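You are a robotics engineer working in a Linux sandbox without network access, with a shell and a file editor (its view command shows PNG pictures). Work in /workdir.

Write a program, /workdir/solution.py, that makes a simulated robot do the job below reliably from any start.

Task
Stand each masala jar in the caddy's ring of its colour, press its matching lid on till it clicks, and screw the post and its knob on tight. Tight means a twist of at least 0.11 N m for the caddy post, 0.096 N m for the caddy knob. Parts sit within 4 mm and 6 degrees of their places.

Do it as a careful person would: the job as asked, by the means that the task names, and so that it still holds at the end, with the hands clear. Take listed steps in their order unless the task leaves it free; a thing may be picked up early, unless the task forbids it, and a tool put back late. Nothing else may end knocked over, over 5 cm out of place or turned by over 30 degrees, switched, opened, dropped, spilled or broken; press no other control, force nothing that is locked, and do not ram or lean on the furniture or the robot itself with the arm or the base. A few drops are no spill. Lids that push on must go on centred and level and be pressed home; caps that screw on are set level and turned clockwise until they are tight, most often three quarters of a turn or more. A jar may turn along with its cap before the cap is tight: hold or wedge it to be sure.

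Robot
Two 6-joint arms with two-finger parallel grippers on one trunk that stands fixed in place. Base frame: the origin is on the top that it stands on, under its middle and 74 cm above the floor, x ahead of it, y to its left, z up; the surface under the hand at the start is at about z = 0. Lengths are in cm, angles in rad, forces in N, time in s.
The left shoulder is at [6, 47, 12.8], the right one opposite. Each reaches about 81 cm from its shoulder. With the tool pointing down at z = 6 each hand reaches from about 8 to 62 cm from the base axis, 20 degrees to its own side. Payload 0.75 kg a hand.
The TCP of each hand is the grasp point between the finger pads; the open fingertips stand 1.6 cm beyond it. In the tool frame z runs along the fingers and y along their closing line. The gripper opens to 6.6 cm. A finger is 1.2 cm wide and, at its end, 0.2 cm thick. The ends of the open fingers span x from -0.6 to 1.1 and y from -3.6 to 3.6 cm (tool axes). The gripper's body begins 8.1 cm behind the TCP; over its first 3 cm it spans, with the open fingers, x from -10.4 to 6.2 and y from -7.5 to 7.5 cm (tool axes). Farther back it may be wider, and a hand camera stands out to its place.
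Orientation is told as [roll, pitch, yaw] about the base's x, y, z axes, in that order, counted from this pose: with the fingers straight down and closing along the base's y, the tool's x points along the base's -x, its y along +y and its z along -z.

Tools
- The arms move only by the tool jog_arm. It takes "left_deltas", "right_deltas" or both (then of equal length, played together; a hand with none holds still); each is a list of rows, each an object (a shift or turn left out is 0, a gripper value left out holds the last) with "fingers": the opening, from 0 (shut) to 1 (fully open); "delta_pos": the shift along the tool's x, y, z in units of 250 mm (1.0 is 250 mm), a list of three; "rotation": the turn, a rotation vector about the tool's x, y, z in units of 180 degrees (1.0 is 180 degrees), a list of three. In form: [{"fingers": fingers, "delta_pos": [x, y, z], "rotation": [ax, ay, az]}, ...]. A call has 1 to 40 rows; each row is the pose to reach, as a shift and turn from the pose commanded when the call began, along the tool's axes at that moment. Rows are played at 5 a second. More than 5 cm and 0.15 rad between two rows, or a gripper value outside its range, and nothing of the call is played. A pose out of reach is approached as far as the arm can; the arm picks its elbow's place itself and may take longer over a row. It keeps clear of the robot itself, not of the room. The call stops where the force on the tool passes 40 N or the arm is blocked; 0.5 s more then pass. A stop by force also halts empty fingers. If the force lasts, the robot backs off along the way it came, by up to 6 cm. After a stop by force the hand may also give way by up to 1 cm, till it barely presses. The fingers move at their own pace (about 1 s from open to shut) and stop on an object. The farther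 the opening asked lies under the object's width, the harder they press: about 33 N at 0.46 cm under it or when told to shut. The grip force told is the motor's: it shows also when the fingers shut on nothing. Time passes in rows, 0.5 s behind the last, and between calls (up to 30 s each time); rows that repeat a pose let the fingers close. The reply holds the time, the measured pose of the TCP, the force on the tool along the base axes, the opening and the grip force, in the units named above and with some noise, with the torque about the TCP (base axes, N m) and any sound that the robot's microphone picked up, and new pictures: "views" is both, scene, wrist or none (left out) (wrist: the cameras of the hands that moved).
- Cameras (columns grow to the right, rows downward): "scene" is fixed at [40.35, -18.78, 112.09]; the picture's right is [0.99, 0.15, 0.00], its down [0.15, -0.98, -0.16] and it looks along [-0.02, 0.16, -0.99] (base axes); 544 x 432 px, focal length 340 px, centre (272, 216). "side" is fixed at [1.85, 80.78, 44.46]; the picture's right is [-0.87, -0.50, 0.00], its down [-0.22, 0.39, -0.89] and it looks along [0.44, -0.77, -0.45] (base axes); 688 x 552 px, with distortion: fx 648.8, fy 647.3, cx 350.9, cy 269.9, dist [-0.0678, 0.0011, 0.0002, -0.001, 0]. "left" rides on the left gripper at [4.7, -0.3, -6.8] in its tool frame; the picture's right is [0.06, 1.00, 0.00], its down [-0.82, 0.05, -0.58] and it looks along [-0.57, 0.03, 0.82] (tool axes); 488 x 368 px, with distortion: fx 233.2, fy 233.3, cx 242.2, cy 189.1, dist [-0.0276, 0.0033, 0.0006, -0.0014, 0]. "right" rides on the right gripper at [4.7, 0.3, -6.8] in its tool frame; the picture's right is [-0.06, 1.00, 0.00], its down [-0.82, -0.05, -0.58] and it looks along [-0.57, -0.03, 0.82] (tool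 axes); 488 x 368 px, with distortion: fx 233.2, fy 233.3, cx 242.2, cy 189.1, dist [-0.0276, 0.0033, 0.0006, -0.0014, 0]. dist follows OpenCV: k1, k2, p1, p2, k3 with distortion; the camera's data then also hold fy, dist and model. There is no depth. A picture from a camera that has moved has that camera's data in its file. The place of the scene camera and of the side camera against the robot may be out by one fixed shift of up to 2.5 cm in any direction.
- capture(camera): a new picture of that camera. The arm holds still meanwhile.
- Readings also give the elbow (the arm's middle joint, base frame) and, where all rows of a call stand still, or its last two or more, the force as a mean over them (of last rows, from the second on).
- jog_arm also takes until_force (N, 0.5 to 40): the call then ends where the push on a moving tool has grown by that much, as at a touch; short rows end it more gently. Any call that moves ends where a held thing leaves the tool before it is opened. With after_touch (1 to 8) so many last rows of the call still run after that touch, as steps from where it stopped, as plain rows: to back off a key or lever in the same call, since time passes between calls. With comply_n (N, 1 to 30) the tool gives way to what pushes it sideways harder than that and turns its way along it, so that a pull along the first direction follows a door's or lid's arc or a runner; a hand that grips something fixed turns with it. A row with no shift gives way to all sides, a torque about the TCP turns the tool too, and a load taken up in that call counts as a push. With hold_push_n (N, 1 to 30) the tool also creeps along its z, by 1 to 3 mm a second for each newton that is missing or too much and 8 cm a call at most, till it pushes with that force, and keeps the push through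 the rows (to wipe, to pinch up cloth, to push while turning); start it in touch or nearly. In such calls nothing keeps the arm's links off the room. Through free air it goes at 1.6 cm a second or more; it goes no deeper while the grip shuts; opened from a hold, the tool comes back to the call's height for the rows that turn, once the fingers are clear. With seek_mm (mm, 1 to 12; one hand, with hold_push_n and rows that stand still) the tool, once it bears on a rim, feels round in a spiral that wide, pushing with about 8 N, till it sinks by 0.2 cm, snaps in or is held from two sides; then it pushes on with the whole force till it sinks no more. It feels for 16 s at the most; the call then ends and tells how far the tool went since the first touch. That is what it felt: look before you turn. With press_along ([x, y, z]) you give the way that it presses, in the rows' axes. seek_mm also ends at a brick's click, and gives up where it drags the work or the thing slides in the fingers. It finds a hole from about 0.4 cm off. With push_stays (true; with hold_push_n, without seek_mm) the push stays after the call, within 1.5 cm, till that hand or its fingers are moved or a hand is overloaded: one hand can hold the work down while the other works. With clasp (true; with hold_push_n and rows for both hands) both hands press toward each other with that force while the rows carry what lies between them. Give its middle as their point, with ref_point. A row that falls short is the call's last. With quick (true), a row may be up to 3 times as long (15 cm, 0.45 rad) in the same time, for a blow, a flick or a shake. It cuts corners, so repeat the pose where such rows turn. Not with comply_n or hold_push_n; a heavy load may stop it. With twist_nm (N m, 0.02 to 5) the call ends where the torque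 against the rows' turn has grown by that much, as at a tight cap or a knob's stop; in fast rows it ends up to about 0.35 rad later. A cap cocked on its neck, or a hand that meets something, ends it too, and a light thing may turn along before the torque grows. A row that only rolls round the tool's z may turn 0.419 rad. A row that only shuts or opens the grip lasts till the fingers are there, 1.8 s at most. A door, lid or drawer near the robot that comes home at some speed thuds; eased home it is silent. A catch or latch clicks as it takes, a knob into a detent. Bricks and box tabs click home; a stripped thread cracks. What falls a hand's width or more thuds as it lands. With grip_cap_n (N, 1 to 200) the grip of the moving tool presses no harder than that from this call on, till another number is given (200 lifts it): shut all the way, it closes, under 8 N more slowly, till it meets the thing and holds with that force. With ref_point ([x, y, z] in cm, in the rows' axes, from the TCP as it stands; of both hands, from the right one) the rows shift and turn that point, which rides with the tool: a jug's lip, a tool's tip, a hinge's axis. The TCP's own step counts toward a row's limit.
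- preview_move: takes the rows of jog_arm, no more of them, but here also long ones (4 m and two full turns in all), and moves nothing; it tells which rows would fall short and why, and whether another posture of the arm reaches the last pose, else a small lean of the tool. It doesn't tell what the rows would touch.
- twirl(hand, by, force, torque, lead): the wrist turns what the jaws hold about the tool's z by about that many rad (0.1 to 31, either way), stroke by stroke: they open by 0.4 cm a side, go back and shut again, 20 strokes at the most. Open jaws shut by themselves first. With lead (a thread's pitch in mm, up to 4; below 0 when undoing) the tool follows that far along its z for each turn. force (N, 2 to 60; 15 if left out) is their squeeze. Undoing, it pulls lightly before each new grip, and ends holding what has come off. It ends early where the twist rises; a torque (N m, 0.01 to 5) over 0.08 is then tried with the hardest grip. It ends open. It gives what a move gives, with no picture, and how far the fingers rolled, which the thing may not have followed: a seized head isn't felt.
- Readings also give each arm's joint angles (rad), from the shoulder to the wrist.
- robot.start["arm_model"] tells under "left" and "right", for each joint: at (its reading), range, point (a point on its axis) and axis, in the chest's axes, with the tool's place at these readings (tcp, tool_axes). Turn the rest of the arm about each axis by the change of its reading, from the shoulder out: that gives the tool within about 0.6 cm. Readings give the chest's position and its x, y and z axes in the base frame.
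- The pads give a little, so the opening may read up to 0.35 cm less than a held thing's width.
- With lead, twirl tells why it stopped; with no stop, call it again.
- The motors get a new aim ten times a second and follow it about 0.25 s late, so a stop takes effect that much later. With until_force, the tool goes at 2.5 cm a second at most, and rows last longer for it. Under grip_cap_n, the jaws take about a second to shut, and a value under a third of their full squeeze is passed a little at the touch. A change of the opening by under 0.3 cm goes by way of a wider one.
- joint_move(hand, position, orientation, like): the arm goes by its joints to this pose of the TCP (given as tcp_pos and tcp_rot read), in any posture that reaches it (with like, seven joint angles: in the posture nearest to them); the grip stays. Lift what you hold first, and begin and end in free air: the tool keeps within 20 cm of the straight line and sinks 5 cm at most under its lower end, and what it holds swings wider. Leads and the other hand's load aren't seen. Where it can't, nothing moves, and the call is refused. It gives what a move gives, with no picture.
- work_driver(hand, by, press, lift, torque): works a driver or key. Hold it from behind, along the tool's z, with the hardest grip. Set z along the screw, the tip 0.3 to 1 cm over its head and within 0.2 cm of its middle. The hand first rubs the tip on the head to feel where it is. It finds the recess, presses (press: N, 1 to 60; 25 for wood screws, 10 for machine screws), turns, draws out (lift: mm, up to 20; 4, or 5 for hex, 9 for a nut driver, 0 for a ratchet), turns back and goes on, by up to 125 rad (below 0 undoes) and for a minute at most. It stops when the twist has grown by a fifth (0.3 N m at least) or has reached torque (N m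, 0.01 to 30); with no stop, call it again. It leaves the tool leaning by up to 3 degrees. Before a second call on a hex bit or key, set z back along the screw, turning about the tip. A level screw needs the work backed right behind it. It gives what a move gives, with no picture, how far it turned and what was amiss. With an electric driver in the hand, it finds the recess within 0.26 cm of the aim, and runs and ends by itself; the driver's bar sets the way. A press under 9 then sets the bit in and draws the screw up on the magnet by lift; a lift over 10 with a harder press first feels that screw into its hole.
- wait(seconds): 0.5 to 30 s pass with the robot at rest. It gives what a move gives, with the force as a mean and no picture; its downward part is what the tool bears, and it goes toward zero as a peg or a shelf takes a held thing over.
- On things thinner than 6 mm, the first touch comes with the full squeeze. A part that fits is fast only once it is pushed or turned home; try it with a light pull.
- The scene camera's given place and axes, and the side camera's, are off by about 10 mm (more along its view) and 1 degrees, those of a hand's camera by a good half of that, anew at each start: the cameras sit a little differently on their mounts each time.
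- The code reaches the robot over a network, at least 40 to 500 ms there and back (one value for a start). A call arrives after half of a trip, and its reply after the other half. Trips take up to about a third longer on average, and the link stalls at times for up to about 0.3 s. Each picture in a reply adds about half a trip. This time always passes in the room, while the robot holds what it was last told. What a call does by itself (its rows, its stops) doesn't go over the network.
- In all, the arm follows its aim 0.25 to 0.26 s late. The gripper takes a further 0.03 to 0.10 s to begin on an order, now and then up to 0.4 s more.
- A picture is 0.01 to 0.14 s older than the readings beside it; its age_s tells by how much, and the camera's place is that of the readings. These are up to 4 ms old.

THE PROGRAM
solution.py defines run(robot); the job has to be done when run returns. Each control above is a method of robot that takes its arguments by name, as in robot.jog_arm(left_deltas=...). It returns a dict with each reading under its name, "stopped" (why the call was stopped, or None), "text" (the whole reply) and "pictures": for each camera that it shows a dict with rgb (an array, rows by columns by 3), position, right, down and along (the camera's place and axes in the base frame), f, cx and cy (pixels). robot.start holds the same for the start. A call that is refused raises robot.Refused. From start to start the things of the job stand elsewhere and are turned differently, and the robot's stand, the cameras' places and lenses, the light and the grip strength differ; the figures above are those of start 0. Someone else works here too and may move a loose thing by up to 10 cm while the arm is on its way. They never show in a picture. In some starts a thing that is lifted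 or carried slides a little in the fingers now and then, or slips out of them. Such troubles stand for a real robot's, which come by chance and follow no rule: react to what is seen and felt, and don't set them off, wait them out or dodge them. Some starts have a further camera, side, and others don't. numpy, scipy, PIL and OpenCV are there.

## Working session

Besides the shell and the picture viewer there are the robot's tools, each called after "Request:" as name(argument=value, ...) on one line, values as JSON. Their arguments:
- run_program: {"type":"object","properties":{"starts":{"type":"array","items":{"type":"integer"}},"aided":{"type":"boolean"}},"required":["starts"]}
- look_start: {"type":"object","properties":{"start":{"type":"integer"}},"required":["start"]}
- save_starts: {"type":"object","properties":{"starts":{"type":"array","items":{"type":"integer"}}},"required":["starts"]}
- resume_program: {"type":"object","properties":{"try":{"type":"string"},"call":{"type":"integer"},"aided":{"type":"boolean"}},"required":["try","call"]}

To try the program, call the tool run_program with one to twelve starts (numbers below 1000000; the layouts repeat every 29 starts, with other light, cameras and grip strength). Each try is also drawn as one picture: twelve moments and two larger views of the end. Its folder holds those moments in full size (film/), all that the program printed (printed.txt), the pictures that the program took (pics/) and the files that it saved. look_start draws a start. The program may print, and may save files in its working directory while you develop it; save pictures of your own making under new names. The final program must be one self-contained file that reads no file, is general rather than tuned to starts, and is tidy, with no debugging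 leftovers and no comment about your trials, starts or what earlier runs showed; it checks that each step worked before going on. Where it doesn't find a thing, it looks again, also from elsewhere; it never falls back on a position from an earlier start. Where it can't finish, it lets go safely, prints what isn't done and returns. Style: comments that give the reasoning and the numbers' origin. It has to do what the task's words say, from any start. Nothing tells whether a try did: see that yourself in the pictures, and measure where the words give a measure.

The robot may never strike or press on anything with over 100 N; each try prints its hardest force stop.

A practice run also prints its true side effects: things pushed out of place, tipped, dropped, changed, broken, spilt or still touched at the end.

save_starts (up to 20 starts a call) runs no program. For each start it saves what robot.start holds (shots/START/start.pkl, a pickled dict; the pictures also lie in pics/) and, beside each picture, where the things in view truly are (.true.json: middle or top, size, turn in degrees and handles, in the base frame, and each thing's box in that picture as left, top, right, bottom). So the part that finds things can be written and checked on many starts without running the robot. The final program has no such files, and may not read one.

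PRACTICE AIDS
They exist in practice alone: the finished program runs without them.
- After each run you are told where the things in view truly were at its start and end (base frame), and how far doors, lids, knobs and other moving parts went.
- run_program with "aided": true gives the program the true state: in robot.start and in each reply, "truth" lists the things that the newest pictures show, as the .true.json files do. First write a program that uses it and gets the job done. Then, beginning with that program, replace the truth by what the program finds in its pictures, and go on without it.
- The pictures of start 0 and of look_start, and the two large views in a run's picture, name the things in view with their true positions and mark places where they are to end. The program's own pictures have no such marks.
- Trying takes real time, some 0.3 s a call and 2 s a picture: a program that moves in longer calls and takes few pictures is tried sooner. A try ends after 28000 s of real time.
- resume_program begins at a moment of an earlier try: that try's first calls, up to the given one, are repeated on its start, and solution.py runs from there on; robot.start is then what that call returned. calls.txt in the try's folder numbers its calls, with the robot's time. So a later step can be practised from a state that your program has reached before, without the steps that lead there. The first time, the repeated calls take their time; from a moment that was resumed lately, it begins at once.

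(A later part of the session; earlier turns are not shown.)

```bash
cd /workdir; cat src/a_head.py src/b_view.py src/c_shape.py
```

```text
"""Assemble the spice caddy: eight jars, their lids, then the post and its knob.

The arms' readings are off by up to 6 degrees, so each arm first calibrates itself and its camera
on the caddy.  Every part is then measured from close by before it is gripped, again in the
fingers, and once more where it was put.  Lengths are in cm, angles in rad, forces in N.
"""
import functools
import itertools
import re

import cv2
import numpy as np
from scipy.optimize import least_squares, linear_sum_assignment
from scipy.spatial.transform import Rotation

UP = np.array([0.0, 0.0, 1.0])
LEVEL = np.eye(3)


class Trouble(Exception):
    """A step did not work; the message says what was seen or felt."""


# ---------------------------------------------------------------- geometry and kinematics

def turn(vector):
    """Rotation matrix (or matrices) of a rotation vector."""
    return Rotation.from_rotvec(vector).as_matrix()


def turn_vector(matrix):
    return Rotation.from_matrix(matrix).as_rotvec()


def about_y(angle):
    c, s = np.cos(angle), np.sin(angle)
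    return np.array([[c, 0, s], [0, 1, 0], [-s, 0, c]])


def about_z(angle):
    c, s = np.cos(angle), np.sin(angle)
    return np.array([[c, -s, 0], [s, c, 0], [0, 0, 1]])


def heading(angle):
    return np.array([np.cos(angle), np.sin(angle), 0.0])


def bearing(vector):
    return np.arctan2(vector[1], vector[0])


def wrap(angle):
    return (angle + np.pi) % (2 * np.pi) - np.pi


def apart(a, b):
    """Horizontal distance."""
    return np.hypot(a[..., 0] - b[..., 0], a[..., 1] - b[..., 1])


def tilt(axes):
    """Angle between a thing's own z axis and the vertical."""
    return np.arccos(np.clip(axes[2, 2], -1, 1))


def unit(vectors):
    return vectors / (np.linalg.norm(vectors, axis=-1, keepdims=True) + 1e-12)


def tipped(up):
    """The axes of a round thing that was tipped till its own z axis points along `up`."""
    return turn(unit(np.cross(UP, up)) * np.arccos(np.clip(up[2], -1, 1)))


FINGERS_DOWN = np.diag([-1.0, 1.0, -1.0])


def tool_axes(yaw, lean=0.0):
    """Fingers down, then leant by `lean` so that they point toward the heading `yaw`."""
    return about_z(yaw) @ about_y(-lean) @ FINGERS_DOWN


# Links of robot.start["arm_model"]; the upper arm is cranked forward by CRANK.
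SHOULDER = {"left": np.array([6.0, 47.0, 12.8]), "right": np.array([6.0, -47.0, 12.8])}
UPPER_ARM, FOREARM, HAND, CRANK = 30.59, 30.0, 19.97, 0.1958
JOINT_LOW = np.array([-3.054, -1.815, CRANK + 0.04, -3.054, -1.83, -3.054])   # the elbow stays bent
JOINT_HIGH = np.array([3.054, 1.222, 3.107, 3.054, 2.199, 3.054])


def forward(side, q):
    """TCP position and tool axes at the joint angles q."""
    axes = about_z(q[0])
    elbow = SHOULDER[side] + axes @ about_y(q[1] + CRANK)[:, 2] * UPPER_ARM
    axes = axes @ about_y(q[1] + q[2])
    wrist = elbow + axes[:, 2] * FOREARM
    axes = axes @ about_z(q[3]) @ about_y(q[4]) @ about_z(q[5])
    return wrist + axes[:, 2] * HAND, axes


def inverse(side, tcp, axes):
    """Joint angles, elbow up.  Beyond reach the elbow comes out straight."""
    wrist = tcp - axes[:, 2] * HAND - SHOULDER[side]
    bend = np.arccos(np.clip((wrist @ wrist - UPPER_ARM ** 2 - FOREARM ** 2)
                             / (2 * UPPER_ARM * FOREARM), -1, 1))
    rise = (np.arctan2(np.hypot(wrist[0], wrist[1]), wrist[2])
            - np.arctan2(FOREARM * np.sin(bend), UPPER_ARM + FOREARM * np.cos(bend)))
    rest = (about_z(bearing(wrist)) @ about_y(rise + bend)).T @ axes
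    return np.array([bearing(wrist), rise - CRANK, bend + CRANK, np.arctan2(rest[1, 2], rest[0, 2]),
                     np.arccos(np.clip(rest[2, 2], -1, 1)), np.arctan2(rest[2, 1], -rest[2, 0])])


# ---------------------------------------------------------------- pictures

# Three edges of a finger's silhouette as the hand camera sees them, each from its first to its
# second point: tool x, y beyond half the opening, tool z.  Triangulated from several openings.
FINGER_EDGES = np.array([[[1.31, 1.33, -0.98], [0.82, 0.135, 1.59]],
                         [[0.62, -0.01, 1.62], [-0.10, -0.01, 1.64]],
                         [[-0.35, 0.04, 1.17], [-2.65, 0.68, -5.05]]])


def finger_outline(opening):
    """Points along both fingers' silhouettes, and tangents, in the tool frame."""
    points, tangents = [], []
    for mirror in (-1, 1):
        for (first, last), count in zip(FINGER_EDGES + [0, opening / 2, 0], (14, 6, 20)):
            points.append(np.linspace(first, last, count) * [1, mirror, 1])
            tangents.append(np.tile((last - first) * [1, mirror, 1] * mirror, (count, 1)))
    return np.vstack(points), np.vstack(tangents)


class View:
    """A picture with the place and axes of its camera."""

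    def __init__(self, picture):
        self.rgb = np.ascontiguousarray(picture["rgb"])
        self.eye = np.array(picture["position"], float)
        self.axes = Rotation.from_matrix(np.array(
            [picture["right"], picture["down"], picture["along"]], float).T).as_matrix()
        self.focal = np.array([picture["f"], picture.get("fy", picture["f"])])
        self.middle = np.array([picture["cx"], picture["cy"]]) - 0.5   # pixel centres are whole
        self.lens = np.array(picture.get("dist", np.zeros(5)), float)
        lab = cv2.cvtColor(self.rgb.astype(np.float32) / 255, cv2.COLOR_RGB2Lab)
        self.lab = lab * np.float32([1.0, 1.5, 1.5])   # colour counts more than shading
        self.clear = np.zeros(self.rgb.shape[:2], np.float32)
        self.clear[4:-4, 4:-4] = 1

    def pixels(self, local):
        """Where points given in the camera's own frame show in the picture."""
        depth = np.maximum(local[..., 2], 1e-3)
        x, y = np.clip(local[..., 0] / depth, -3, 3), np.clip(local[..., 1] / depth, -3, 3)
        r2 = np.minimum(x * x + y * y, 4)
        k1, k2, p1, p2, _ = self.lens
        gain = 1 + r2 * (k1 + r2 * k2)
        return np.stack([x * gain + 2 * p1 * x * y + p2 * (r2 + 2 * x * x),
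                         y * gain + 2 * p2 * x * y + p1 * (r2 + 2 * y * y)], -1) * self.focal + self.middle

    def project(self, points):
        return self.pixels((points - self.eye) @ self.axes)

    def normals(self, points, tangents):
        """Pixels of outline points and the outline's unit normals there."""
        at = self.project(points)
        along = unit(self.project(points + 0.01 * tangents) - at)
        return at, np.stack([along[..., 1], -along[..., 0]], -1)

    def mask(self, points):
        """Leave out what lies behind a convex body, given by points on it."""
        ahead = points[(points - self.eye) @ self.axes[:, 2] > 1]
        if len(ahead):
            cv2.fillConvexPoly(self.clear, cv2.convexHull(np.int32(self.project(ahead))), 0)

    def mask_fingers(self, tcp, axes, opening):
        """Leave out the fingers and all that lies outward of them, with a margin of 4 px."""
        for mirror in (-1, 1):
            edges = (FINGER_EDGES + [0, opening / 2, 0]) * [1, mirror, 1]
            corners = self.project(tcp + edges.reshape(-1, 3) @ axes.T)
            far = 600 * np.array([mirror, 0])
            foot = 3 * corners[-1] - 2 * corners[-2]
            tip = [corners[2, 0], corners[1, 1] - 2]
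            polygon = np.int32([corners[0] + far, *corners[:2], tip, *corners[2:], foot, foot + far])
            cv2.fillPoly(self.clear, [polygon], 0)
            cv2.polylines(self.clear, [polygon], True, 0, 7)


def sample(image, at):
    """Bilinear samples of an image at an array of pixels; zero outside it."""
    flat = at.reshape(-1, 2).astype(np.float32)
    padded = np.zeros((len(flat) // 1024 + 1, 1024, 2), np.float32)   # remap takes no long rows
    padded.reshape(-1, 2)[:len(flat)] = flat
    values = cv2.remap(image, padded, None, cv2.INTER_LINEAR)
    return values.reshape((-1,) + image.shape[2:])[:len(flat)].reshape(at.shape[:-1] + image.shape[2:])


def seen_colours(views, points):
    """The RGB values at some points of the room, from all views that show them."""
    pixels = [sample(view.rgb, at)[sample(view.clear, at) > 0.5] for view in views for at in [view.project(points)]]
    return np.vstack(pixels) + 1.0 if sum(map(len, pixels)) else np.ones((1, 3))


def find_edges(view, at, normals, window, least=2.5):
    """The strongest edge near each pixel, sought along its normal: pixels and which were found."""
    steps = np.arange(-window - 1, window + 1.01, 0.5)
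    across = at[:, None] + normals[:, None] * steps[:, None]
    profile = sample(view.lab, across)
    slope = np.linalg.norm(profile[:, 2:] - profile[:, :-2], axis=2)
    steps = steps[1:-1]
    peak = (slope[:, 1:-1] >= slope[:, :-2]) & (slope[:, 1:-1] > slope[:, 2:])
    peak &= sample(view.clear, across[:, 2:-2]) > 0.5
    merit = peak * np.sqrt(slope[:, 1:-1]) * np.exp(-0.5 * (steps[1:-1] / (0.8 * window)) ** 2)
    rows, best = np.arange(len(at)), merit.argmax(1) + 1
    before, top, after = slope[rows, best - 1], slope[rows, best], slope[rows, best + 1]
    shift = steps[best] + 0.25 * (before - after) / np.minimum(before - 2 * top + after, -1e-6)
    found = (merit.max(1) > 0) & (top > least)
    return at + normals * np.where(found, shift, 0)[:, None], found


def climb(score, spread, rounds=7, tries=500):
    """Maximise score(rows of parameters) by random search that narrows on the best so far."""
    generator = np.random.default_rng(0)
    best, spread = np.zeros(len(spread)), np.array(spread, float)
    for _ in range(rounds):
        rows = best + generator.normal(size=(tries, len(spread))) * spread
        rows[0] = best
        scores = score(rows)
        best, spread = rows[scores.argmax()], spread * 0.6
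    return best, scores.max()


class Fit:
    """A model's pose as found in pictures, with the edge pixels that bear it out."""

    def __init__(self, place, axes):
        self.place, self.axes = np.array(place, float), axes
        self.matches = []    # per view: model points, their edge pixels, normals
        self.support = 0.0   # share of the visible outline that lies on an edge
        self.count = 0
        self.spread = np.full(6, np.inf)


WIDE = (12, 10, 8, 6, 5, 4, 3, 2, 2)   # search windows, in px, for a rough first guess


def fit_outline(views, outline, place, axes, slack, windows=(5, 4, 3, 2, 2), hidden=None):
    """Move a model till its outline lies on the pictures' edges.

    outline(eye) gives points and tangents in the model's frame.  slack holds the standard
    deviations of the first guess: three shifts and three turns, along the base axes.
    """
    slack = np.maximum(np.array(slack, float), 1e-5)
    change = np.zeros(6)
    fit = Fit(place, axes)
    for window in windows:
        fit.matches, visible = [], 0
        for view in views:
            points, tangents = outline(fit.axes.T @ (view.eye - fit.place))
            world = fit.place + points @ fit.axes.T
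            at, normals = view.normals(world, tangents @ fit.axes.T)
            shown = sample(view.clear, at) > 0.5
            if hidden is not None:
                shown &= ~hidden(view.eye, world)
            edge, found = find_edges(view, at, normals, window)
            found &= shown
            visible += shown.sum()
            fit.matches.append((points[found], edge[found], normals[found]))

        def misses(x):
            moved = turn(x[3:]) @ axes
            return np.concatenate([((view.project(place + x[:3] + points @ moved.T) - edge) * normals).sum(1)
                                   for view, (points, edge, normals) in zip(views, fit.matches)])

        miss = misses(change)
        slopes = np.array([(misses(change + step) - miss) / 1e-4 for step in np.eye(6) * 1e-4]).T
        step, scale = np.zeros(6), max(0.5, window / 4)
        for _ in range(6):   # reweighted least squares, so that false edges count little
            weight = 1 / (scale ** 2 + (miss + slopes @ step) ** 2)
            stiffness = slopes.T @ (slopes * weight[:, None]) + np.diag(slack ** -2)
            step = -np.linalg.solve(stiffness, slopes.T @ (weight * miss) + change / slack ** 2)
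        change += step
        fit.place, fit.axes = place + change[:3], turn(change[3:]) @ axes
    close = np.abs(misses(change)) < 0.8
    ends = np.cumsum([len(points) for points, _, _ in fit.matches])
    fit.matches = [tuple(part[keep] for part in match)
                   for match, keep in zip(fit.matches, np.split(close, ends[:-1]))]
    fit.count, fit.support = close.sum(), close.sum() / max(visible, 1)
    fit.spread = np.sqrt(np.diag(np.linalg.inv(stiffness)))
    return fit


# ---------------------------------------------------------------- the parts' shapes

class Shape:
    """A round part, given by its profile: (radius, height) from the foot up.

    It is pinched `pinch` above its foot, where the shut fingers read `width`.  From very close,
    its outline is to be trusted from the height `sharp` up.
    """

    def __init__(self, name, profile, pinch=None, width=None, creases=(), sharp=-1):
        self.name, self.pinch, self.width, self.creases, self.sharp = name, pinch, width, creases, sharp
        self.r, self.z = np.array(profile, float).T
        self.radius, self.height = self.r.max(), self.z.max()
        self.tiers = [(r, z) for r, z in profile if not ((self.r >= r) & (self.z > z)).any()]
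        # Outward normal of the underside, of each band between two circles, and of the top.
        self.normals = unit(np.vstack([[0, -1], np.c_[np.diff(self.z), -np.diff(self.r)], [0, 1]]))

    def blocks(self, eye, points, margin=0.0):
        """Which points the part hides from the eye; all in the part's own frame."""
        rays, span = unit(eye - points), self.radius + self.height / 2
        middle = np.maximum((([0, 0, self.height / 2] - points) * rays).sum(1), span + 0.2)
        walk = points[:, None] + rays[:, None] * (middle[:, None] + np.linspace(-span, span, 60))[..., None]
        radius = np.interp(walk[..., 2], self.z, self.r + margin, left=0, right=0)
        return (np.hypot(walk[..., 0], walk[..., 1]) < radius).any(1)

    def outline(self, eye, spacing=0.3):
        """Points and tangents of the silhouette and the visible creases, seen from the eye."""
        distance, toward = max(np.hypot(eye[0], eye[1]), 1e-6), bearing(eye)
        points, tangents = [], []
        for i, (r, z) in enumerate(zip(self.r, self.z)):
            angle = np.linspace(0, 2 * np.pi, int(2 * np.pi * r / spacing) + 6, endpoint=False)
            below, above = (n_r * (distance * np.cos(angle - toward) - r) + n_z * (eye[2] - z) > 0
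                            for n_r, n_z in self.normals[i:i + 2])
            (r0, z0), (r1, z1) = self.normals[i:i + 2]
            if r0 * z1 > z0 * r1:   # only a convex corner can be seen in silhouette
                angle = angle[below | above if i in self.creases else below != above]
                points.append(np.c_[r * np.cos(angle), r * np.sin(angle), np.full(len(angle), z)])
                tangents.append(np.c_[-np.sin(angle), np.cos(angle), np.zeros(len(angle))])
            grazing = (r - z1 / r1 * (eye[2] - z)) / distance if i + 1 < len(self.r) and r1 > 0.01 else 2
            if abs(grazing) < 1:
                for angle in toward + np.array([-1, 1]) * np.arccos(grazing):
                    first, last = (self.r[k] * heading(angle) + self.z[k] * UP for k in (i, i + 1))
                    count = int(np.linalg.norm(last - first) / spacing) + 1
                    points.append(first + (np.arange(count)[:, None] + 0.5) / count * (last - first))
                    tangents.append(np.tile(last - first, (count, 1)))
        points, tangents = np.vstack(points), np.vstack(tangents)
        seen = ~self.blocks(eye, points, -0.04)
        return points[seen], tangents[seen]

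    def extent(self, cos):
        """Heights over its foot's middle of its lowest and highest point, at tilts with these cosines."""
        along, across = np.multiply.outer(cos, self.z), np.multiply.outer(np.sqrt(np.abs(1 - cos ** 2)), self.r)
        return (along - across).min(-1), (along + across).max(-1)

    def hull(self, place, axes):
        """Points all over the part's surface, in a given pose."""
        return place + np.vstack([circles(z * UP[None], r, 16)[0] for r, z in zip(self.r, self.z)]) @ axes.T

    def sharp_outline(self, eye):
        points, tangents = self.outline(eye)
        return points[points[:, 2] > self.sharp], tangents[points[:, 2] > self.sharp]


# Profiles fitted to close pictures from several sides.
JAR = Shape("jar", [(2.53, 0), (2.87, 6.2), (2.8, 6.4)], 4.9, 5.43)
LID = Shape("lid", [(3.2, 0), (3.2, 0.52), (2.7, 0.98), (0.72, 1.4), (0.75, 2.0), (0.62, 2.4),
                    (0.33, 2.87), (0.1, 3.0)], 2.0, 1.38)
POST = Shape("post", [(1.55, 0), (1.55, 0.45), (0.88, 0.6), (0.88, 10.32), (0.8, 10.4), (0.29, 10.41),
                      (0.29, 11.38), (0.18, 11.5)], 6.8, 1.66, creases=(4,), sharp=10)   # its shaft mirrors
KNOB = Shape("knob", [(1.22, 0), (1.22, 1.6), (1.82, 1.62), (1.82, 2.95), (1.5, 3.3)], 1.7, 3.62)
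# The caddy is a round plate with eight rings and, in its middle, a hub that bears the post's stud.
PLATE = Shape("plate", [(12.5, 0), (12.5, 1.0)])
RING = Shape("ring", [(3.26, 0), (3.26, 1.8)], creases=(1,))
HUB = Shape("hub", [(1.95, 0), (1.62, 0.73), (0.28, 0.75), (0.28, 2.0)], creases=(1,))

# The rings follow each other counter-clockwise in this order.  Hue (degrees) and saturation are
# those that the hand cameras show.
SHADES = {"blue": (224, 0.67), "red": (2, 0.74), "white": (0, 0), "pink": (336, 0.42),
          "green": (120, 0.55), "orange": (26, 0.82), "purple": (268, 0.54), "yellow": (52, 0.77)}
COLOURS = list(SHADES)
RINGS = 9.09 * np.array([heading(i * np.pi / 4) for i in range(8)])
RING_TOP = PLATE.height + RING.height


def circles(centres, radius, count):
    """Points and tangents of level circles."""
    spokes = np.array([heading(a) for a in np.linspace(0, 2 * np.pi, count, endpoint=False)])
    return ((centres[:, None] + radius * spokes).reshape(-1, 3),
            np.tile(np.cross(UP, spokes), (len(centres), 1)))


RING_OUTLINE = circles(RINGS + RING_TOP * UP, RING.radius, 48)


def colour_maps(view, vivid=1.0):
    """For each colour, how well every pixel and its neighbours match it, from 0 to 1.

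    With vivid at 1 the rings stand out from the wood; the jars are paler than that.
    """
    hue, saturation, value = cv2.split(cv2.cvtColor(view.rgb.astype(np.float32), cv2.COLOR_RGB2HSV))
    maps = {}
    for colour, (own_hue, own_saturation) in SHADES.items():
        if colour == "white":
            match = np.clip((0.2 - saturation) / 0.08, 0, 1) * np.clip((value - 80) / 30, 0, 1)
        else:
            match = np.exp(-0.5 * (((hue - own_hue + 180) % 360 - 180) / 10) ** 2) * (value > 30)
            match *= np.clip((saturation - vivid * (0.24 if own_saturation < 0.6 else 0.51)) / 0.16, 0, 1)
        maps[colour] = cv2.GaussianBlur((match * view.clear).astype(np.float32), (0, 0), 2)
    return maps


def ring_score(view, maps, places, axes, tops=(RING_TOP,) * 8):
    """How well the rings' colours show where each of many poses of the caddy would put them.

    tops are the heights of the rings, or of the jars or lids that fill them.
    """
    total = 0
    for colour, ring, top in zip(COLOURS, RINGS, tops):
        points = circles((ring + top * UP)[None], 2.7, 10)[0]
        world = places[:, None] + points @ np.swapaxes(axes, -1, -2)
        total = total + sample(maps[colour], view.project(world)).mean(1) * (0.3 if colour == "white" else 1)
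    return total


def search_caddy(view, near, within, tops=(RING_TOP,) * 8):
    """By its ring colours alone, the caddy's score (up to 7.3), place and axes."""
    maps = colour_maps(view)
    grid = np.mgrid[-within:within + 0.1:1.5, -within:within + 0.1:1.5, 0:1].reshape(3, -1).T + near
    yaws = np.radians(np.arange(0, 360, 9))
    scores = np.array([ring_score(view, maps, grid, about_z(yaw), tops) for yaw in yaws])
    i, j = np.unravel_index(scores.argmax(), scores.shape)
    x, score = climb(lambda x: ring_score(view, maps, grid[j] + x * [1, 1, 0], turn((yaws[i] + x[:, 2:]) * UP), tops),
                     [0.8, 0.8, 0.08], rounds=4)
    return score, grid[j] + x * [1, 1, 0], about_z(yaws[i] + x[2])


def match_rings(view, place, axes):
    """The empty caddy's pose, free in all six ways, in the picture of an uncalibrated camera."""
    maps = colour_maps(view)
    x, _ = climb(lambda x: ring_score(view, maps, place + x[:, :3], turn(x[:, 3:]) @ axes),
                 [2, 2, 1, 0.05, 0.05, 0.1])
    return fit_outline([view], lambda eye: RING_OUTLINE, place + x[:3], turn(x[3:]) @ axes,
                       [2, 2, 2, 0.1, 0.1, 0.1], (10, 8, 8, 6, 6, 4, 4, 3, 2, 2))
```

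```bash
cd /workdir; cat src/d_arm.py src/e_find.py
```

```text
# ---------------------------------------------------------------- one arm and its camera

OPEN = 6.6   # the gripper's full opening
EASY_REACH, FULL_REACH = 60.15, 60.48   # shoulder to wrist with the elbow still bent by 0.25 and 0.12 rad


class Arm:
    """An arm, driven in true poses: its readings corrected by the calibrated joint offsets."""

    def __init__(self, robot, side):
        self.robot, self.side, self.shoulder = robot, side, SHOULDER[side]
        self.offsets = np.zeros(6)
        self.reply = robot.start
        self.aim = tcp, axes = self.reading()   # the pose last commanded, in the readings' terms
        self.picture = robot.start["pictures"][side]
        first = View(self.picture)
        self.given_mount = self.mount = (axes.T @ (first.eye - tcp), axes.T @ first.axes)
        self.parked = False
        self.lean = None    # the lean of its trip, until that has ended well
        self.white = None   # what white looks like to its camera
        self.load = None    # the part in its fingers,
        self.foot = self.load_axes = None   # and that part's foot and axes in the tool frame
        self.clicked = False   # whether a click was heard since it took that part
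        self.caddy = None   # place and axes of the caddy as this arm measures them

    def reading(self):
        return (np.array(self.reply[self.side + "_tcp_pos"]),
                Rotation.from_euler("xyz", self.reply[self.side + "_tcp_rot"]).as_matrix() @ FINGERS_DOWN)

    def to_true(self, tcp, axes):
        return forward(self.side, inverse(self.side, tcp, axes) + self.offsets)

    def to_read(self, tcp, axes):
        """The pose to command, kept inside the joints' ranges: a row that fell short would leave
        the robot's commanded pose, from which all rows count, unknown."""
        joints = inverse(self.side, *self.within_reach(tcp, axes, FULL_REACH)) - self.offsets
        return forward(self.side, np.clip(joints, JOINT_LOW + 0.04, JOINT_HIGH - 0.04))

    @property
    def pose(self):
        return self.to_true(*self.reading())

    @property
    def opening(self):
        return self.reply[self.side + "_width"]

    @property
    def holds(self):
        return self.load is not None and self.opening > 0.3

    @property
    def push(self):
        """How hard the hand presses down, within about 3 N of friction."""
        return self.reply[self.side + "_force"][2]

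    @property
    def twist(self):
        """How hard the hand has last turned clockwise, less the 0.035 N m of its roll joint's friction."""
        return -np.dot(self.reply[self.side + "_ft_torque"], self.reading()[1][:, 2]) - 0.035

    def load_points(self):
        """The rim of the held part's foot in the tool frame, as balls without radius.  A long
        part gets room to slide down."""
        if not self.load:
            return np.zeros((0, 4))
        shape = self.load.shape
        rim = circles(min(shape.pinch + 2.5 - shape.height, 0) * UP[None], shape.radius, 8)[0]
        return np.c_[self.foot + rim @ self.load_axes.T, np.zeros(8)]

    def mount_view(self, view):
        """Give a view of this arm's camera the place that the calibration says it had."""
        view.tcp, view.tool = forward(self.side, view.joints + self.offsets)
        view.eye, view.axes = view.tcp + view.tool @ self.mount[0], view.tool @ self.mount[1]

    def view(self):
        """The hand camera's picture in the last reply."""
        self.picture = self.reply["pictures"][self.side]
        view = View(self.picture)
        view.joints = inverse(self.side, *self.reading())
        self.mount_view(view)
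        view.mask_fingers(view.tcp, view.tool, self.opening)
        return view

    def own_view(self):
        """The last picture with its camera given in the tool frame, and the fingers as they are now."""
        view = View(self.picture)
        view.eye, view.axes = self.mount
        view.mask_fingers(np.zeros(3), LEVEL, self.opening)
        return view

    def match_fingers(self, views):
        """Edges of the open fingers in the mean of some views, where the room blurs away."""
        view = View({**self.picture, "rgb": np.mean([v.rgb for v in views], 0).astype(np.uint8)})
        view.eye, view.axes = self.given_mount
        points, tangents = finger_outline(self.opening)
        inward = view.normals(points, tangents)[1]
        light = cv2.GaussianBlur(np.minimum(view.lab[..., 0], 30), (0, 0), 1.5)

        def darker_inside(shifts):
            at = view.project(points + shifts[:, None])
            return sum((sample(light, at - gap * inward) - sample(light, at + gap * inward)).mean(1)
                       for gap in (2, 5, 10, 18))

        shift, _ = climb(darker_inside, [0.8, 0.8, 0.8], rounds=9, tries=1500)
        return view, fit_outline([view], lambda eye: (points, tangents), shift, LEVEL,
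                                 [1, 1, 1, 0.02, 0.02, 0.02])

    def adjust(self, views, matches, fingers=None):
        """Fit the joint offsets, the camera's mount and the caddy's pose to all edges at once."""
        place, axes = self.caddy
        # What to expect: offsets mostly in the wrist, the mount within 0.6 cm and 0.6 degrees.
        slack = np.r_[np.radians([0.5, 1, 1, 3, 3, 3]), [0.5] * 3, [0.01] * 3, 3, 3, 0.1, 0.2]

        def misses(x):
            self.offsets = x[:6]
            self.mount = (self.given_mount[0] + x[6:9], turn(x[9:12]) @ self.given_mount[1])
            self.caddy = (place * [1, 1, 0] + x[12:15], about_z(x[15]) @ axes)
            parts = []
            for view, (points, edge, normals) in zip(views, matches):
                self.mount_view(view)
                parts.append(((view.project(self.caddy[0] + points @ self.caddy[1].T) - edge) * normals).sum(1))
            if fingers:
                view, (points, edge, normals) = fingers[0], fingers[1].matches[0]
                view.eye, view.axes = self.mount
                parts.append(3 * ((view.project(points) - edge) * normals).sum(1))
            return np.concatenate(parts + [2 * x / slack])

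        best = least_squares(misses, np.zeros(16), x_scale=slack).x
        return np.sqrt(np.mean(misses(best)[:-16] ** 2))

    def steps(self, path, step):
        """One pose for each row along a path, within the rows' limits of shift and turn."""
        last, last_axes = self.aim
        poses = []
        for tcp, axes in path:
            way, swing = np.linalg.norm(tcp - last), turn_vector(last_axes.T @ axes)
            count = int(max(way / step, np.linalg.norm(swing) / 0.148)) + 1
            poses += [(last + share * (tcp - last), last_axes @ turn(share * swing))
                      for share in np.arange(1, count + 1) / count]
            last, last_axes = tcp, axes
        return poses

    def move(self, *path, fingers=None, step=4.9, rest=0, look=False, **options):
        """Go through true poses, then stand still for `rest` rows; the view there if `look`.

        A stop that the caller has not asked for is trouble.
        """
        poses = self.steps([self.to_read(*pose) for pose in path] or [self.aim], step)
        poses += poses[-1:] * max(rest, 2 * look)   # a picture needs the arm at rest
        grip = {} if fingers is None else {"fingers": float(np.clip(fingers / OPEN, 0, 1))}
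        for first in range(0, len(poses), 40):
            (start, start_axes), batch = self.aim, poses[first:first + 40]
            rows = [{"delta_pos": (start_axes.T @ (tcp - start) / 25).tolist(),
                     "rotation": (turn_vector(start_axes.T @ axes) / np.pi).tolist(), **grip}
                    for tcp, axes in batch]
            if look and first + 40 >= len(poses):
                options["views"] = "wrist"
            try:
                self.reply = self.robot.jog_arm(**{self.side + "_deltas": rows}, **options)
            except self.robot.Refused as refusal:
                raise Trouble(f"the {self.side} arm refused a move: {refusal}") from refusal
            self.clicked |= bool(re.search("heard.*(snap|click)", self.reply["text"]))
            short = "out of reach" in self.reply["text"] or np.linalg.norm(self.reading()[0] - batch[-1][0]) > 5
            self.aim = self.reading() if self.reply["stopped"] or short else batch[-1]
            if short and not self.reply["stopped"]:
                raise Trouble(f"the {self.side} arm fell short of its aim")
            if self.reply["stopped"] and "twist_nm" not in options:
                raise Trouble(f"the {self.side} arm stopped: {self.reply['stopped']}")
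        return self.view() if look else None

    def arc(self, first, last, bow=0.0):
        """Poses from one to another by the joints' straight way, the height changing evenly;
        half way they are drawn toward the shoulder by `bow`."""
        ends = [inverse(self.side, *first), inverse(self.side, *last)]

        def pose(share):
            q = ends[0] + share * (ends[1] - ends[0])
            tcp, axes = forward(self.side, q)
            tcp[2] = min(tcp[2], first[0][2] + share * (last[0][2] - first[0][2]))
            return tcp - bow * np.sin(np.pi * share) * heading(q[0]), axes

        shares = np.linspace(0, 1, 11)
        poses = [pose(share) for share in shares]
        rows = np.cumsum([0] + [max(np.linalg.norm(b[0] - a[0]) / 4.4,
                                    np.linalg.norm(turn_vector(a[1].T @ b[1])) / 0.135, 1e-6)
                                for a, b in zip(poses, poses[1:])])
        return [pose(share) for share in np.interp(np.linspace(0, rows[-1], int(rows[-1]) + 2), rows, shares)[1:]]

    def swing(self, tcp, axes, **options):
        """Go to a pose along an arc; for moves above everything on the table."""
        return self.move(*self.arc(self.to_true(*self.aim), (tcp, axes)), **options)

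    def at(self, point):
        """Where a point of the tool frame is now."""
        tcp, axes = self.pose
        return tcp + axes @ point

    def steer(self, point, goal, axes, **options):
        """The soft joints rest some millimetres off their aim: add what `point` of the tool frame
        is missing to `goal`, and what the tool is missing to `axes`.  Up to 3 mm too low are left
        alone, as friction that changes sides would make the arm hunt."""
        aim, aim_axes = self.to_true(*self.aim)
        miss, swing = goal - self.at(point), turn_vector(axes @ self.pose[1].T)
        if np.linalg.norm(swing) > 0.015:   # less than that is lost in the wrist's friction
            axes = turn(0.8 * swing) @ aim_axes
        else:
            axes = aim_axes
        miss = [0.9 * miss[0], 0.9 * miss[1], miss[2] - np.clip(miss[2], 0, 0.3)]
        return self.move((aim + aim_axes @ point + miss - axes @ point, axes), step=2, **options)

    def centre(self, point, goal, axes, within, tries=4):
        """Steer sideways only, till the point is over the goal; returns how far off it stays."""
        height = self.at(point)[2]
        for _ in range(tries):
            if apart(self.at(point), goal) > within:
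                self.steer(point, np.r_[goal[:2], max(height, self.at(point)[2])], axes)
        return apart(self.at(point), goal)

    def roll(self, point, axes, angle, sink=0.0, **options):
        """Turn the tool clockwise about the vertical through a point of its frame; returns the
        angle that it got.  What the aim is set off from `axes`, to make up for sag, stays put."""
        aim, aim_axes = self.to_true(*self.aim)
        pivot, sag, roll = aim + aim_axes @ point, aim_axes @ axes.T, inverse(self.side, *self.reading())[5]

        def pose(share):
            turned = sag @ about_z(-share * angle) @ axes
            return pivot - share * sink * UP - turned @ point, turned

        self.move(*map(pose, np.linspace(0, 1, int(abs(angle) / 0.145) + 2)[1:]), **options)
        share = 1.0
        if self.reply["stopped"]:   # a stop makes the measured pose the aim, so the sag is made up anew
            share = (inverse(self.side, *self.reading())[5] - roll) / angle
            self.move(pose(share))
        return share * angle

    def stretch(self, tcp, axes, reach=EASY_REACH):
        """How far a pose lies beyond reach (below 0: within it), measured outward."""
        wrist = tcp - axes[:, 2] * HAND - self.shoulder
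        return np.hypot(wrist[0], wrist[1]) - np.sqrt(max(reach ** 2 - wrist[2] ** 2, 0))

    def within_reach(self, tcp, axes, reach=EASY_REACH):
        """The pose, drawn toward the shoulder as far as it has to be."""
        outward = heading(bearing(tcp - axes[:, 2] * HAND - self.shoulder))
        return tcp - max(self.stretch(tcp, axes, reach), 0) * outward, axes

    def rise(self, by):
        """Poses that take the fingers straight up, so that their pads hook under nothing.  Where
        the arm is too short for that, the tool leans."""
        tcp, axes = self.pose[0], self.to_true(*self.aim)[1]
        hinge = np.cross(heading(bearing(tcp - self.shoulder)), UP)
        return [(top, turn(hinge * max(self.stretch(top, axes), 0) / HAND) @ axes)
                for top in (tcp + by / 2 * UP, tcp + by * UP)]

    def calibrate(self, place, axes):
        """Look at the empty caddy with the wrist turned and leant several ways, and adjust."""
        self.caddy, self.offsets, self.mount = (place, axes), np.zeros(6), self.given_mount
        yaw, distance = bearing(place - self.shoulder), apart(place, self.shoulder)
        views, matches = [], []
        # Distance short of the caddy, shift to the left, height, turn and lean of the tool.
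        for back, aside, height, twist, lean in [(9, -4, 17.5, 1, 0), (10, 0, 18, 0, 0), (9, 4, 17.5, -1, 0),
                                                 (16, 0, 17, 0, 0.5), (20, 0, 27, 0, 0.2)]:
            tcp = (self.shoulder * [1, 1, 0] + np.clip(distance - back, 36, 51) * heading(yaw)
                   + aside * heading(yaw + np.pi / 2) + height * UP)
            view = self.swing(tcp, tool_axes(yaw + twist, lean), look=True)
            fit = match_rings(view, *self.caddy)
            if fit.support > 0.6 and fit.count > 120:
                views.append(view)
                matches.append(fit.matches[0])
                self.adjust(views, matches)
        if len(views) < 4:
            raise Trouble(f"the {self.side} camera did not find the caddy's rings")
        fingers = self.match_fingers(views)
        error = self.adjust(views, matches, fingers)
        if fingers[1].support < 0.7 or error > 0.8:
            raise Trouble(f"the {self.side} arm's calibration does not fit its pictures")
        white_ring = circles((RINGS[COLOURS.index("white")] + RING_TOP * UP)[None], 2.0, 24)[0]
        self.white = np.median(seen_colours(views, self.caddy[0] + white_ring @ self.caddy[1].T), 0)



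# ---------------------------------------------------------------- finding the parts

def edge_field(view):
    """Each pixel's edge direction as a doubled angle: near length 1 on a clear edge, 0 if plain."""
    smooth = cv2.GaussianBlur(view.lab, (0, 0), 0.7)
    gx, gy = (cv2.Sobel(smooth, cv2.CV_32F, *order) / 8 for order in ((1, 0), (0, 1)))
    xx, yy, xy = (cv2.GaussianBlur((a * b).sum(2), (0, 0), 0.8) for a, b in ((gx, gx), (gy, gy), (gx, gy)))
    grain = 1.2   # Lab units per pixel; the wood's grain and the sensor's noise stay below it
    return np.dstack([(xx - yy) / (xx + yy + grain ** 2), 2 * xy / (xx + yy + grain ** 2), view.clear])


@functools.lru_cache(None)
def coarse_outline(shape, distance, height):
    points, tangents = shape.outline(np.array([distance + 0.1, 0, height]), 0.55)
    return np.float32(points), np.float32(unit(tangents))


def outline_match(view, field, shape, places, ups):
    """For a part at each place, its axis along each of `ups`: its outline's summed match with
    the edges, and the visible share, both as fractions of the whole outline."""
    match, share = np.zeros((2, len(places)), np.float32)
    away = view.eye - places
    height = (away * ups).sum(1)
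    aside = away - height[:, None] * ups
    bands = 2 * np.round((np.linalg.norm(aside, axis=1) + 1j * height) / 2)   # one outline serves 2 cm
    shown = sample(view.clear, view.project(places + shape.height / 2 * ups)) > 0.5
    shown &= (np.linalg.norm(away, axis=1) < 58) & (-away @ view.axes[:, 2] > 4)
    for band in np.unique(bands[shown]):
        chosen = np.flatnonzero(shown & (bands == band))
        points, tangents = coarse_outline(shape, band.real, band.imag)
        facing, up = unit(aside[chosen]), ups[chosen]
        to_camera = np.float32(np.stack([facing, np.cross(up, facing), up], 1) @ view.axes)
        local, along = points @ to_camera - np.float32(away[chosen] @ view.axes)[:, None], tangents @ to_camera
        dx, dy = (along[..., i] * local[..., 2] - along[..., 2] * local[..., i] for i in (0, 1))
        cos, sin, clear = np.moveaxis(sample(field, view.pixels(local)), -1, 0)
        agreement = (cos * (dy * dy - dx * dx) - sin * 2 * dx * dy) / (dx * dx + dy * dy + 1e-9)
        match[chosen], share[chosen] = (agreement * clear).mean(1), clear.mean(1)
    return match, share


def scan(views, shapes, low, high):
    """Parts that stand on the table between two corners: (score, shape, place), best first.

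    All views vote on one grid.  Where two finds overlap, the better one stays.
    """
    pitch = min(view.eye[2] for view in views) / 90   # about 2.5 px
    grid = np.moveaxis(np.mgrid[low[0]:high[0]:pitch, low[1]:high[1]:pitch, 0.2:1], 0, -1)[:, :, 0]
    fields, places, finds = [edge_field(view) for view in views], grid.reshape(-1, 3), []
    for shape in shapes:
        votes, weight = 0, 0.25   # a place seen only in part, or once, counts for less
        for view, field in zip(views, fields):
            match, share = np.reshape(outline_match(view, field, shape, places, 0 * places + UP), (2, *grid.shape[:2]))
            votes, weight = votes + cv2.dilate(match, np.ones((3, 3))), weight + share
        score = cv2.GaussianBlur(votes / weight, (0, 0), 0.8)
        peaks = (score >= cv2.dilate(score, np.ones((9, 9)))) & (score > 0.2)
        finds += [(value, shape, place) for value, place in zip(score[peaks], grid[peaks])]
    kept = []
    for value, shape, place in sorted(finds, key=lambda find: -find[0]):
        if all(apart(place, other) > 0.9 * (shape.radius + rival.radius) for _, rival, other in kept):
            kept.append((value, shape, place))
    return kept


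def rummage(views, shape, colour, low, high, sunk):
    """The likeliest poses of a part that may lie askew or on its side, its middle between two corners.

    Random poses are tried on blurred edges; the best 300 then climb on ever sharper ones.  Left
    out are those `sunk` into the table, and those upside down, which the hand could not right.
    """
    generator, fields = np.random.default_rng(0), [edge_field(view) for view in views]
    maps = [np.dstack([colour_maps(view, 0.5)[colour] if colour else view.clear, view.clear]) for view in views]

    def coloured(middles):
        own, clear = sum(sample(layers, view.project(middles)) for view, layers in zip(views, maps)).T
        return own / (clear + 0.5)

    def scores(middles, ups, blur):
        places = middles - shape.height / 2 * ups
        match, share = np.sum([outline_match(view, cv2.GaussianBlur(field, (0, 0), blur), shape, places, ups)
                               for view, field in zip(views, fields)], 0)
        return match / (share + 1) * (0.5 + coloured(middles)) * (sunk(shape, places, ups) < 0.6) * (ups[:, 2] > -0.5)

    middles = generator.uniform(low, high, (int(40 * np.prod(high - low)), 3))
    middles = middles[np.argsort(-coloured(middles) * generator.uniform(0.3, 1, len(middles)))[:150000]]
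    ups = unit(generator.normal(size=middles.shape) + 1.3 * UP)
    best = np.argsort(-scores(middles, ups, 3))[:300]
    for jitter in 0.5 * 0.75 ** np.arange(8):
        noise = generator.normal(size=(2, 30, len(best), 3)) * jitter * (np.arange(30) > 0)[:, None, None]
        middles = (middles[best] + noise[0]).reshape(-1, 3)
        ups = unit(ups[best] + noise[1] / max(shape.radius, shape.height / 2)).reshape(-1, 3)
        merit = scores(middles, ups, 0.5 + 4 * jitter).reshape(30, -1)
        best = (merit.argmax(0) * len(best) + np.arange(len(best)))[np.argsort(-merit.max(0))]
    kept = []
    for middle, up in zip(middles[best], ups[best]):
        if all(np.linalg.norm(middle - other[0]) + 2 * np.linalg.norm(up - other[1]) > 1.5 for other in kept):
            kept.append((middle, up))
    return [(middle - shape.height / 2 * up, tipped(up)) for middle, up in kept[:12]]


def find_wall(views, middle):
    """The x of the table's back edge, 34 to 40 cm behind the caddy: the line, to both sides of
    the card, across which the colour changes most."""
    grid = np.moveaxis(np.mgrid[32:42:0.25, -60:61:2, 0:1], 0, -1)[:, :, 0]
    grid, change = grid[:, np.abs(grid[0, :, 1]) > 24] + middle * [1, 1, 0], 0
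    for view in views:
        lab, clear = (sample(image, view.project(grid)) for image in (view.lab, view.clear))
        change = change + ((lab[4:] - lab[:-4]) * (clear[4:] * clear[:-4])[..., None]).sum(1)
    return grid[2 + np.linalg.norm(change, axis=1).argmax(), 0, 0]


def fit_close(view, shape, place):
    """A standing part in a view from between the fingers, where a guess that is 4 mm off already
    lies beyond the search windows."""
    best = max((fit_outline([view], shape.sharp_outline, place + shift, LEVEL, [0.2, 0.2, 0.2, 0, 0, 0], WIDE)
                for shift in np.mgrid[-1:2, -1:2, -1:2].reshape(3, -1).T * 0.35), key=lambda fit: fit.support)
    return fit_outline([view], shape.outline, best.place, LEVEL, [0.1, 0.1, 0.1, 0, 0, 0], (3, 2, 2))


def colour_misses(views, white, shape, place, axes=LEVEL):
    """How far a part's colour is from each of the eight, on a wheel of hue with white in its middle.

    The palest two fifths of its pixels are left out: a jar's bottom mirrors the lamp.
    """
    inside = np.vstack([circles(z * UP[None], 0.8 * np.interp(z, shape.z, shape.r), 12)[0]
                        for z in np.linspace(0.1, 0.9, 7) * shape.height])
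    pixels = seen_colours(views, place + inside @ axes.T) / white
    paleness = pixels.min(1) / pixels.max(1)
    rgb = np.median(pixels[paleness <= np.quantile(paleness, 0.6)], 0)
    hue, saturation, _ = cv2.cvtColor(np.float32(rgb)[None, None], cv2.COLOR_RGB2HSV)[0, 0]
    wheel = np.array([s * np.exp(1j * np.radians(h)) for h, s in [(hue, saturation), *SHADES.values()]])
    return 1.5 * np.abs(wheel[1:] - wheel[0])
```

```bash
cd /workdir; cat src/f_bench.py
```

```text
# ---------------------------------------------------------------- the bench, and room to move

TRAY_RIM = 1.8   # the height of the two trays that flank the caddy


class Part:
    """One of the 18 parts: where its foot was last seen, and its seat in the caddy's frame."""

    def __init__(self, shape, colour=None):
        self.shape, self.colour = shape, colour
        self.name = f"{colour} {shape.name}" if colour else shape.name
        self.place, self.axes = None, LEVEL
        self.seat = None    # measured once it is mounted
        self.fast = False   # clicked on or caught by its thread: it must not be lifted any more
        self.lost = False   # it fell, or was not where it had been seen
        self.blanks = []    # places where a close look did not find it
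        self.trips = self.troubles = 0

    @property
    def pinch(self):
        return self.place + self.shape.pinch * self.axes[:, 2]

    @property
    def stands(self):
        """Whether it stands upright on the table or a tray."""
        return self.place[2] < 0.9 and tilt(self.axes) < 0.1

    def is_like(self, misses):
        """Whether a thing with these colour misses can be this part."""
        return not self.colour or misses[COLOURS.index(self.colour)] < misses.min() + 0.15

    def blanks_at(self, place):
        return sum(apart(blank, place) < 2 for blank in self.blanks)

    def miss(self, place):
        """Note that it was not at a place where it had been seen."""
        self.blanks.append(place)
        self.lost = not self.fast

    def cylinders(self):
        """Upright cylinders that cover it: x, y, top, radius."""
        return [(*(self.place + z * self.axes[:, 2] + r * np.sin(tilt(self.axes)) * UP), r) for r, z in self.shape.tiers]


def hand_points(opening):
    """Corners of the fingers and of the gripper's body in the tool frame, each with a radius."""
    points = []
    for mirror in (-1, 1):
        # A finger widens and thickens from its tip up: x from, x to, thickness, z.
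        for x0, x1, thickness, z in [(-0.3, 0.8, 0.14, 1.62), (-0.6, 1.1, 0.75, 0.3), (-1.1, 1.35, 1.35, -1),
                                     (-2, 2, 2.4, -3.3), (-2.7, 2.7, 3, -5.5)]:
            points += [(x, mirror * (opening / 2 + thickness), z, 0) for x in (x0, x1)]
        # The rail, the camera on the +x side and the block on the -x side.
        points += [(x, mirror * y, z, 0.7) for x, y, z in [
            (3, 7.5, -8.1), (-3, 7.5, -8.1), (0, 7.5, -11), (3, 4, -8.1), (-3, 4, -8.1), (3, 1, -8.1),
            (6.2, 1.2, -6.2), (-7, 2.5, -10), (-10.4, 2.5, -9.5), (-12, 2.5, -14)]]
    return np.array(points + [(0, 0, -HAND, 5)])


class Bench:
    """What stands round the arms."""

    def __init__(self, middle):
        self.caddy = self.middle = middle   # the caddy starts midway between the table's ends
        self.wall = middle[0] + 34          # as near as it can be, till it is measured
        self.parts = ([Part(shape, colour) for shape in (JAR, LID) for colour in COLOURS]
                      + [Part(POST), Part(KNOB)])

    def part(self, shape, colour=None):
        return next(part for part in self.parts if part.shape is shape and part.colour == colour)

    def base(self, part):
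        """The part that this one is mounted on; None for those that stand on the caddy itself."""
        below = {LID: JAR, KNOB: POST}.get(part.shape)
        return below and self.part(below, part.colour)

    def furniture_room(self, points):
        """Distance to the walls at the table's right and back edges, and to the instruction card,
        which leans back by 35 degrees."""
        x, y, z = np.moveaxis(points - [self.wall, self.middle[1], 0], -1, 0)
        card = np.maximum.reduce([np.abs(y) - 22, 0.82 * (-21 - x) + 0.57 * z, z - 25])
        return np.minimum.reduce([62.5 + y, -x, card])

    def is_table(self, place):
        """Whether a loose part could stand there."""
        return (self.furniture_room(place) > 0 and place[1] < self.middle[1] + 63 and apart(place, self.caddy) > PLATE.radius + 1
                and apart(place, UP) > 6 and all(apart(place, s) > 11 for s in SHOULDER.values()))

    def sunk(self, shape, places, ups):
        """How deep a part at these places, with its axis along `ups`, would reach into the table
        or the caddy's plate."""
        floor = PLATE.height * (apart(places, self.caddy) < PLATE.radius - 1)
        return floor - places[..., 2] - shape.extent(ups[..., 2])[0]

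    def room(self, points, radii, skip, doubt=0.0):
        """Least distance of balls (along the last axis) from everything but the part `skip`.

        Round things count as upright cylinders, loose ones `doubt` wider than they are.
        """
        # x, y, top and radius of the robot's mast and the caddy,
        posts = [(0, 0, 200, 2.5), (0, 0, 6, 5.5), (*self.caddy[:2], RING_TOP, PLATE.radius + doubt)]
        # and the arms' feet and shoulders, with the margin that the robot itself keeps from them.
        posts += [(*s[:2], top, r) for s in SHOULDER.values() for top, r in [(3, 11), (19, 8.8)]]
        posts = np.array(posts + [(*top, r + doubt) for part in self.parts
                                  if part is not skip and part.place is not None for *top, r in part.cylinders()])
        gaps = np.maximum(apart(points[..., None, :], posts) - posts[:, 3], points[..., 2:] - posts[:, 2])
        return (np.minimum(gaps.min(-1), self.furniture_room(points)) - radii).min(-1)

    def elbow_room(self, arm, poses):
        """For each pose, the room round the elbow, whose housing stands out 7.3 cm.  It swings
        back toward the wall when the hand comes near its shoulder."""
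        joints = [inverse(arm.side, *pose) for pose in poses]
        return self.furniture_room(np.array(
            [arm.shoulder + about_z(q[0]) @ about_y(q[1] + CRANK)[:, 2] * UPPER_ARM for q in joints])) - 7.3

    def arm_room(self, arm, poses, opening, skip, doubt=0.0, load=np.zeros((0, 4))):
        """For each pose, the room round the hand, what it carries and the elbow.  With any doubt,
        the rim of a tray may be anywhere."""
        balls = np.vstack([hand_points(opening), load])
        points = np.array([tcp + balls[:, :3] @ axes.T for tcp, axes in poses])
        below = (points[..., 2] - balls[:, 3]).min(1) - TRAY_RIM * (doubt > 0)
        return np.minimum.reduce([below, self.room(points, balls[:, 3], skip, doubt), self.elbow_room(arm, poses)])

    def free_spot(self, part):
        """Where both arms reach and a part can wait: the bare strip in front of the caddy."""
        spots = np.mgrid[11:26, -22:23, 0:1].reshape(3, -1).T
        spots = spots[(spots[:, 0] < 18) | (np.abs(spots[:, 1]) <= 10)] + self.middle * [0, 1, 0]   # clear of the trays
        room = self.room(spots[:, None] + UP, part.shape.radius, part)
        farther = np.max([apart(spots, shoulder) for shoulder in SHOULDER.values()], 0)
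        return spots[np.argmax(np.minimum(room, 4) + 0.15 * np.minimum(room, 9) - 0.15 * farther)]


# ---------------------------------------------------------------- how to hold a part

# The last three serve to stand up a part that lies on its side.
LEANS = np.array([-0.45, -0.3, -0.15, 0, 0.06, 0.12, 0.18, 0.25, 0.35, 0.45, 0.55, 0.7, 0.85, 1.0])


def pinch_point(shape):
    """The tool frame's point that goes to a part's axis: the middle of the pads' tips, or the
    wrist's own axis for a part that is to be screwed."""
    return np.array([0.0 if shape in (POST, KNOB) else 0.25, 0, 1.2])


def grip_pose(shape, place, axes, stance=LEVEL):
    """The pose in which a tool with these axes holds a part; stance is the part's own axes."""
    return place + shape.pinch * stance[:, 2] - axes @ pinch_point(shape), axes


def headroom(shape, stance):
    """How far above their grip the fingertips are 1 cm clear of the part."""
    return shape.extent(stance[2, 2])[1] - shape.pinch * stance[2, 2] + 1.4


def look_pose(shape, place, axes, stance=LEVEL):
    """From where a part is measured before it is gripped: just above it, and 6 cm back."""
    return grip_pose(shape, place + headroom(shape, stance) * UP - 6 * axes[:, 2], axes, stance)


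def gape(width):
    """The opening with which the fingers go round a part."""
    return min(1.4 * width + 1.3, OPEN)


def grips(bench, arm, part, place, rise, stance=LEVEL):
    """For each of LEANS, the cost of the best yaw to hold the part at a place, and that yaw.

    Against the part, the tool leans about the closing line only, so that both pads meet it at
    one height.  The hand must be able to rise straight up from there by `rise`.
    """
    span = 140 if tilt(stance) < 0.5 else 180
    yaws = bearing(place - arm.shoulder) + np.radians(np.arange(-span, span + 1, 10))
    costs = np.full((len(LEANS), len(yaws)), np.inf)
    for (i, lean), (j, yaw) in itertools.product(enumerate(LEANS), enumerate(yaws)):
        tcp, axes = grip_pose(part.shape, place, stance @ tool_axes(yaw, lean), stance)
        poses = [(tcp, axes), (tcp + rise * UP, axes)]
        stretch, q = arm.stretch(*poses[1]), np.array([inverse(arm.side, *pose) for pose in poses])
        # Near a straight wrist, two joints would have to spin for a small turn of the tool.
        if stretch < 0 and ((q > JOINT_LOW + 0.12) & (q < JOINT_HIGH - 0.12)).all() and q[:, 4].min() > 0.25:
            room = min(bench.arm_room(arm, poses, gape(part.shape.width), part).min(),
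                       bench.arm_room(arm, [look_pose(part.shape, place, axes, stance)], OPEN, part)[0])
            costs[i, j] = (4 * tilt(-axes) ** 2 + 40 * axes[2, 1] ** 2 + 0.12 * q[0, 5] ** 2
                           + 0.15 * max(stretch + 2, 0) ** 2 + 2 * max(1.5 - room, 0) ** 2 + 20 * max(0.4 - room, 0))
    return costs.min(1), yaws[costs.argmin(1)]
```

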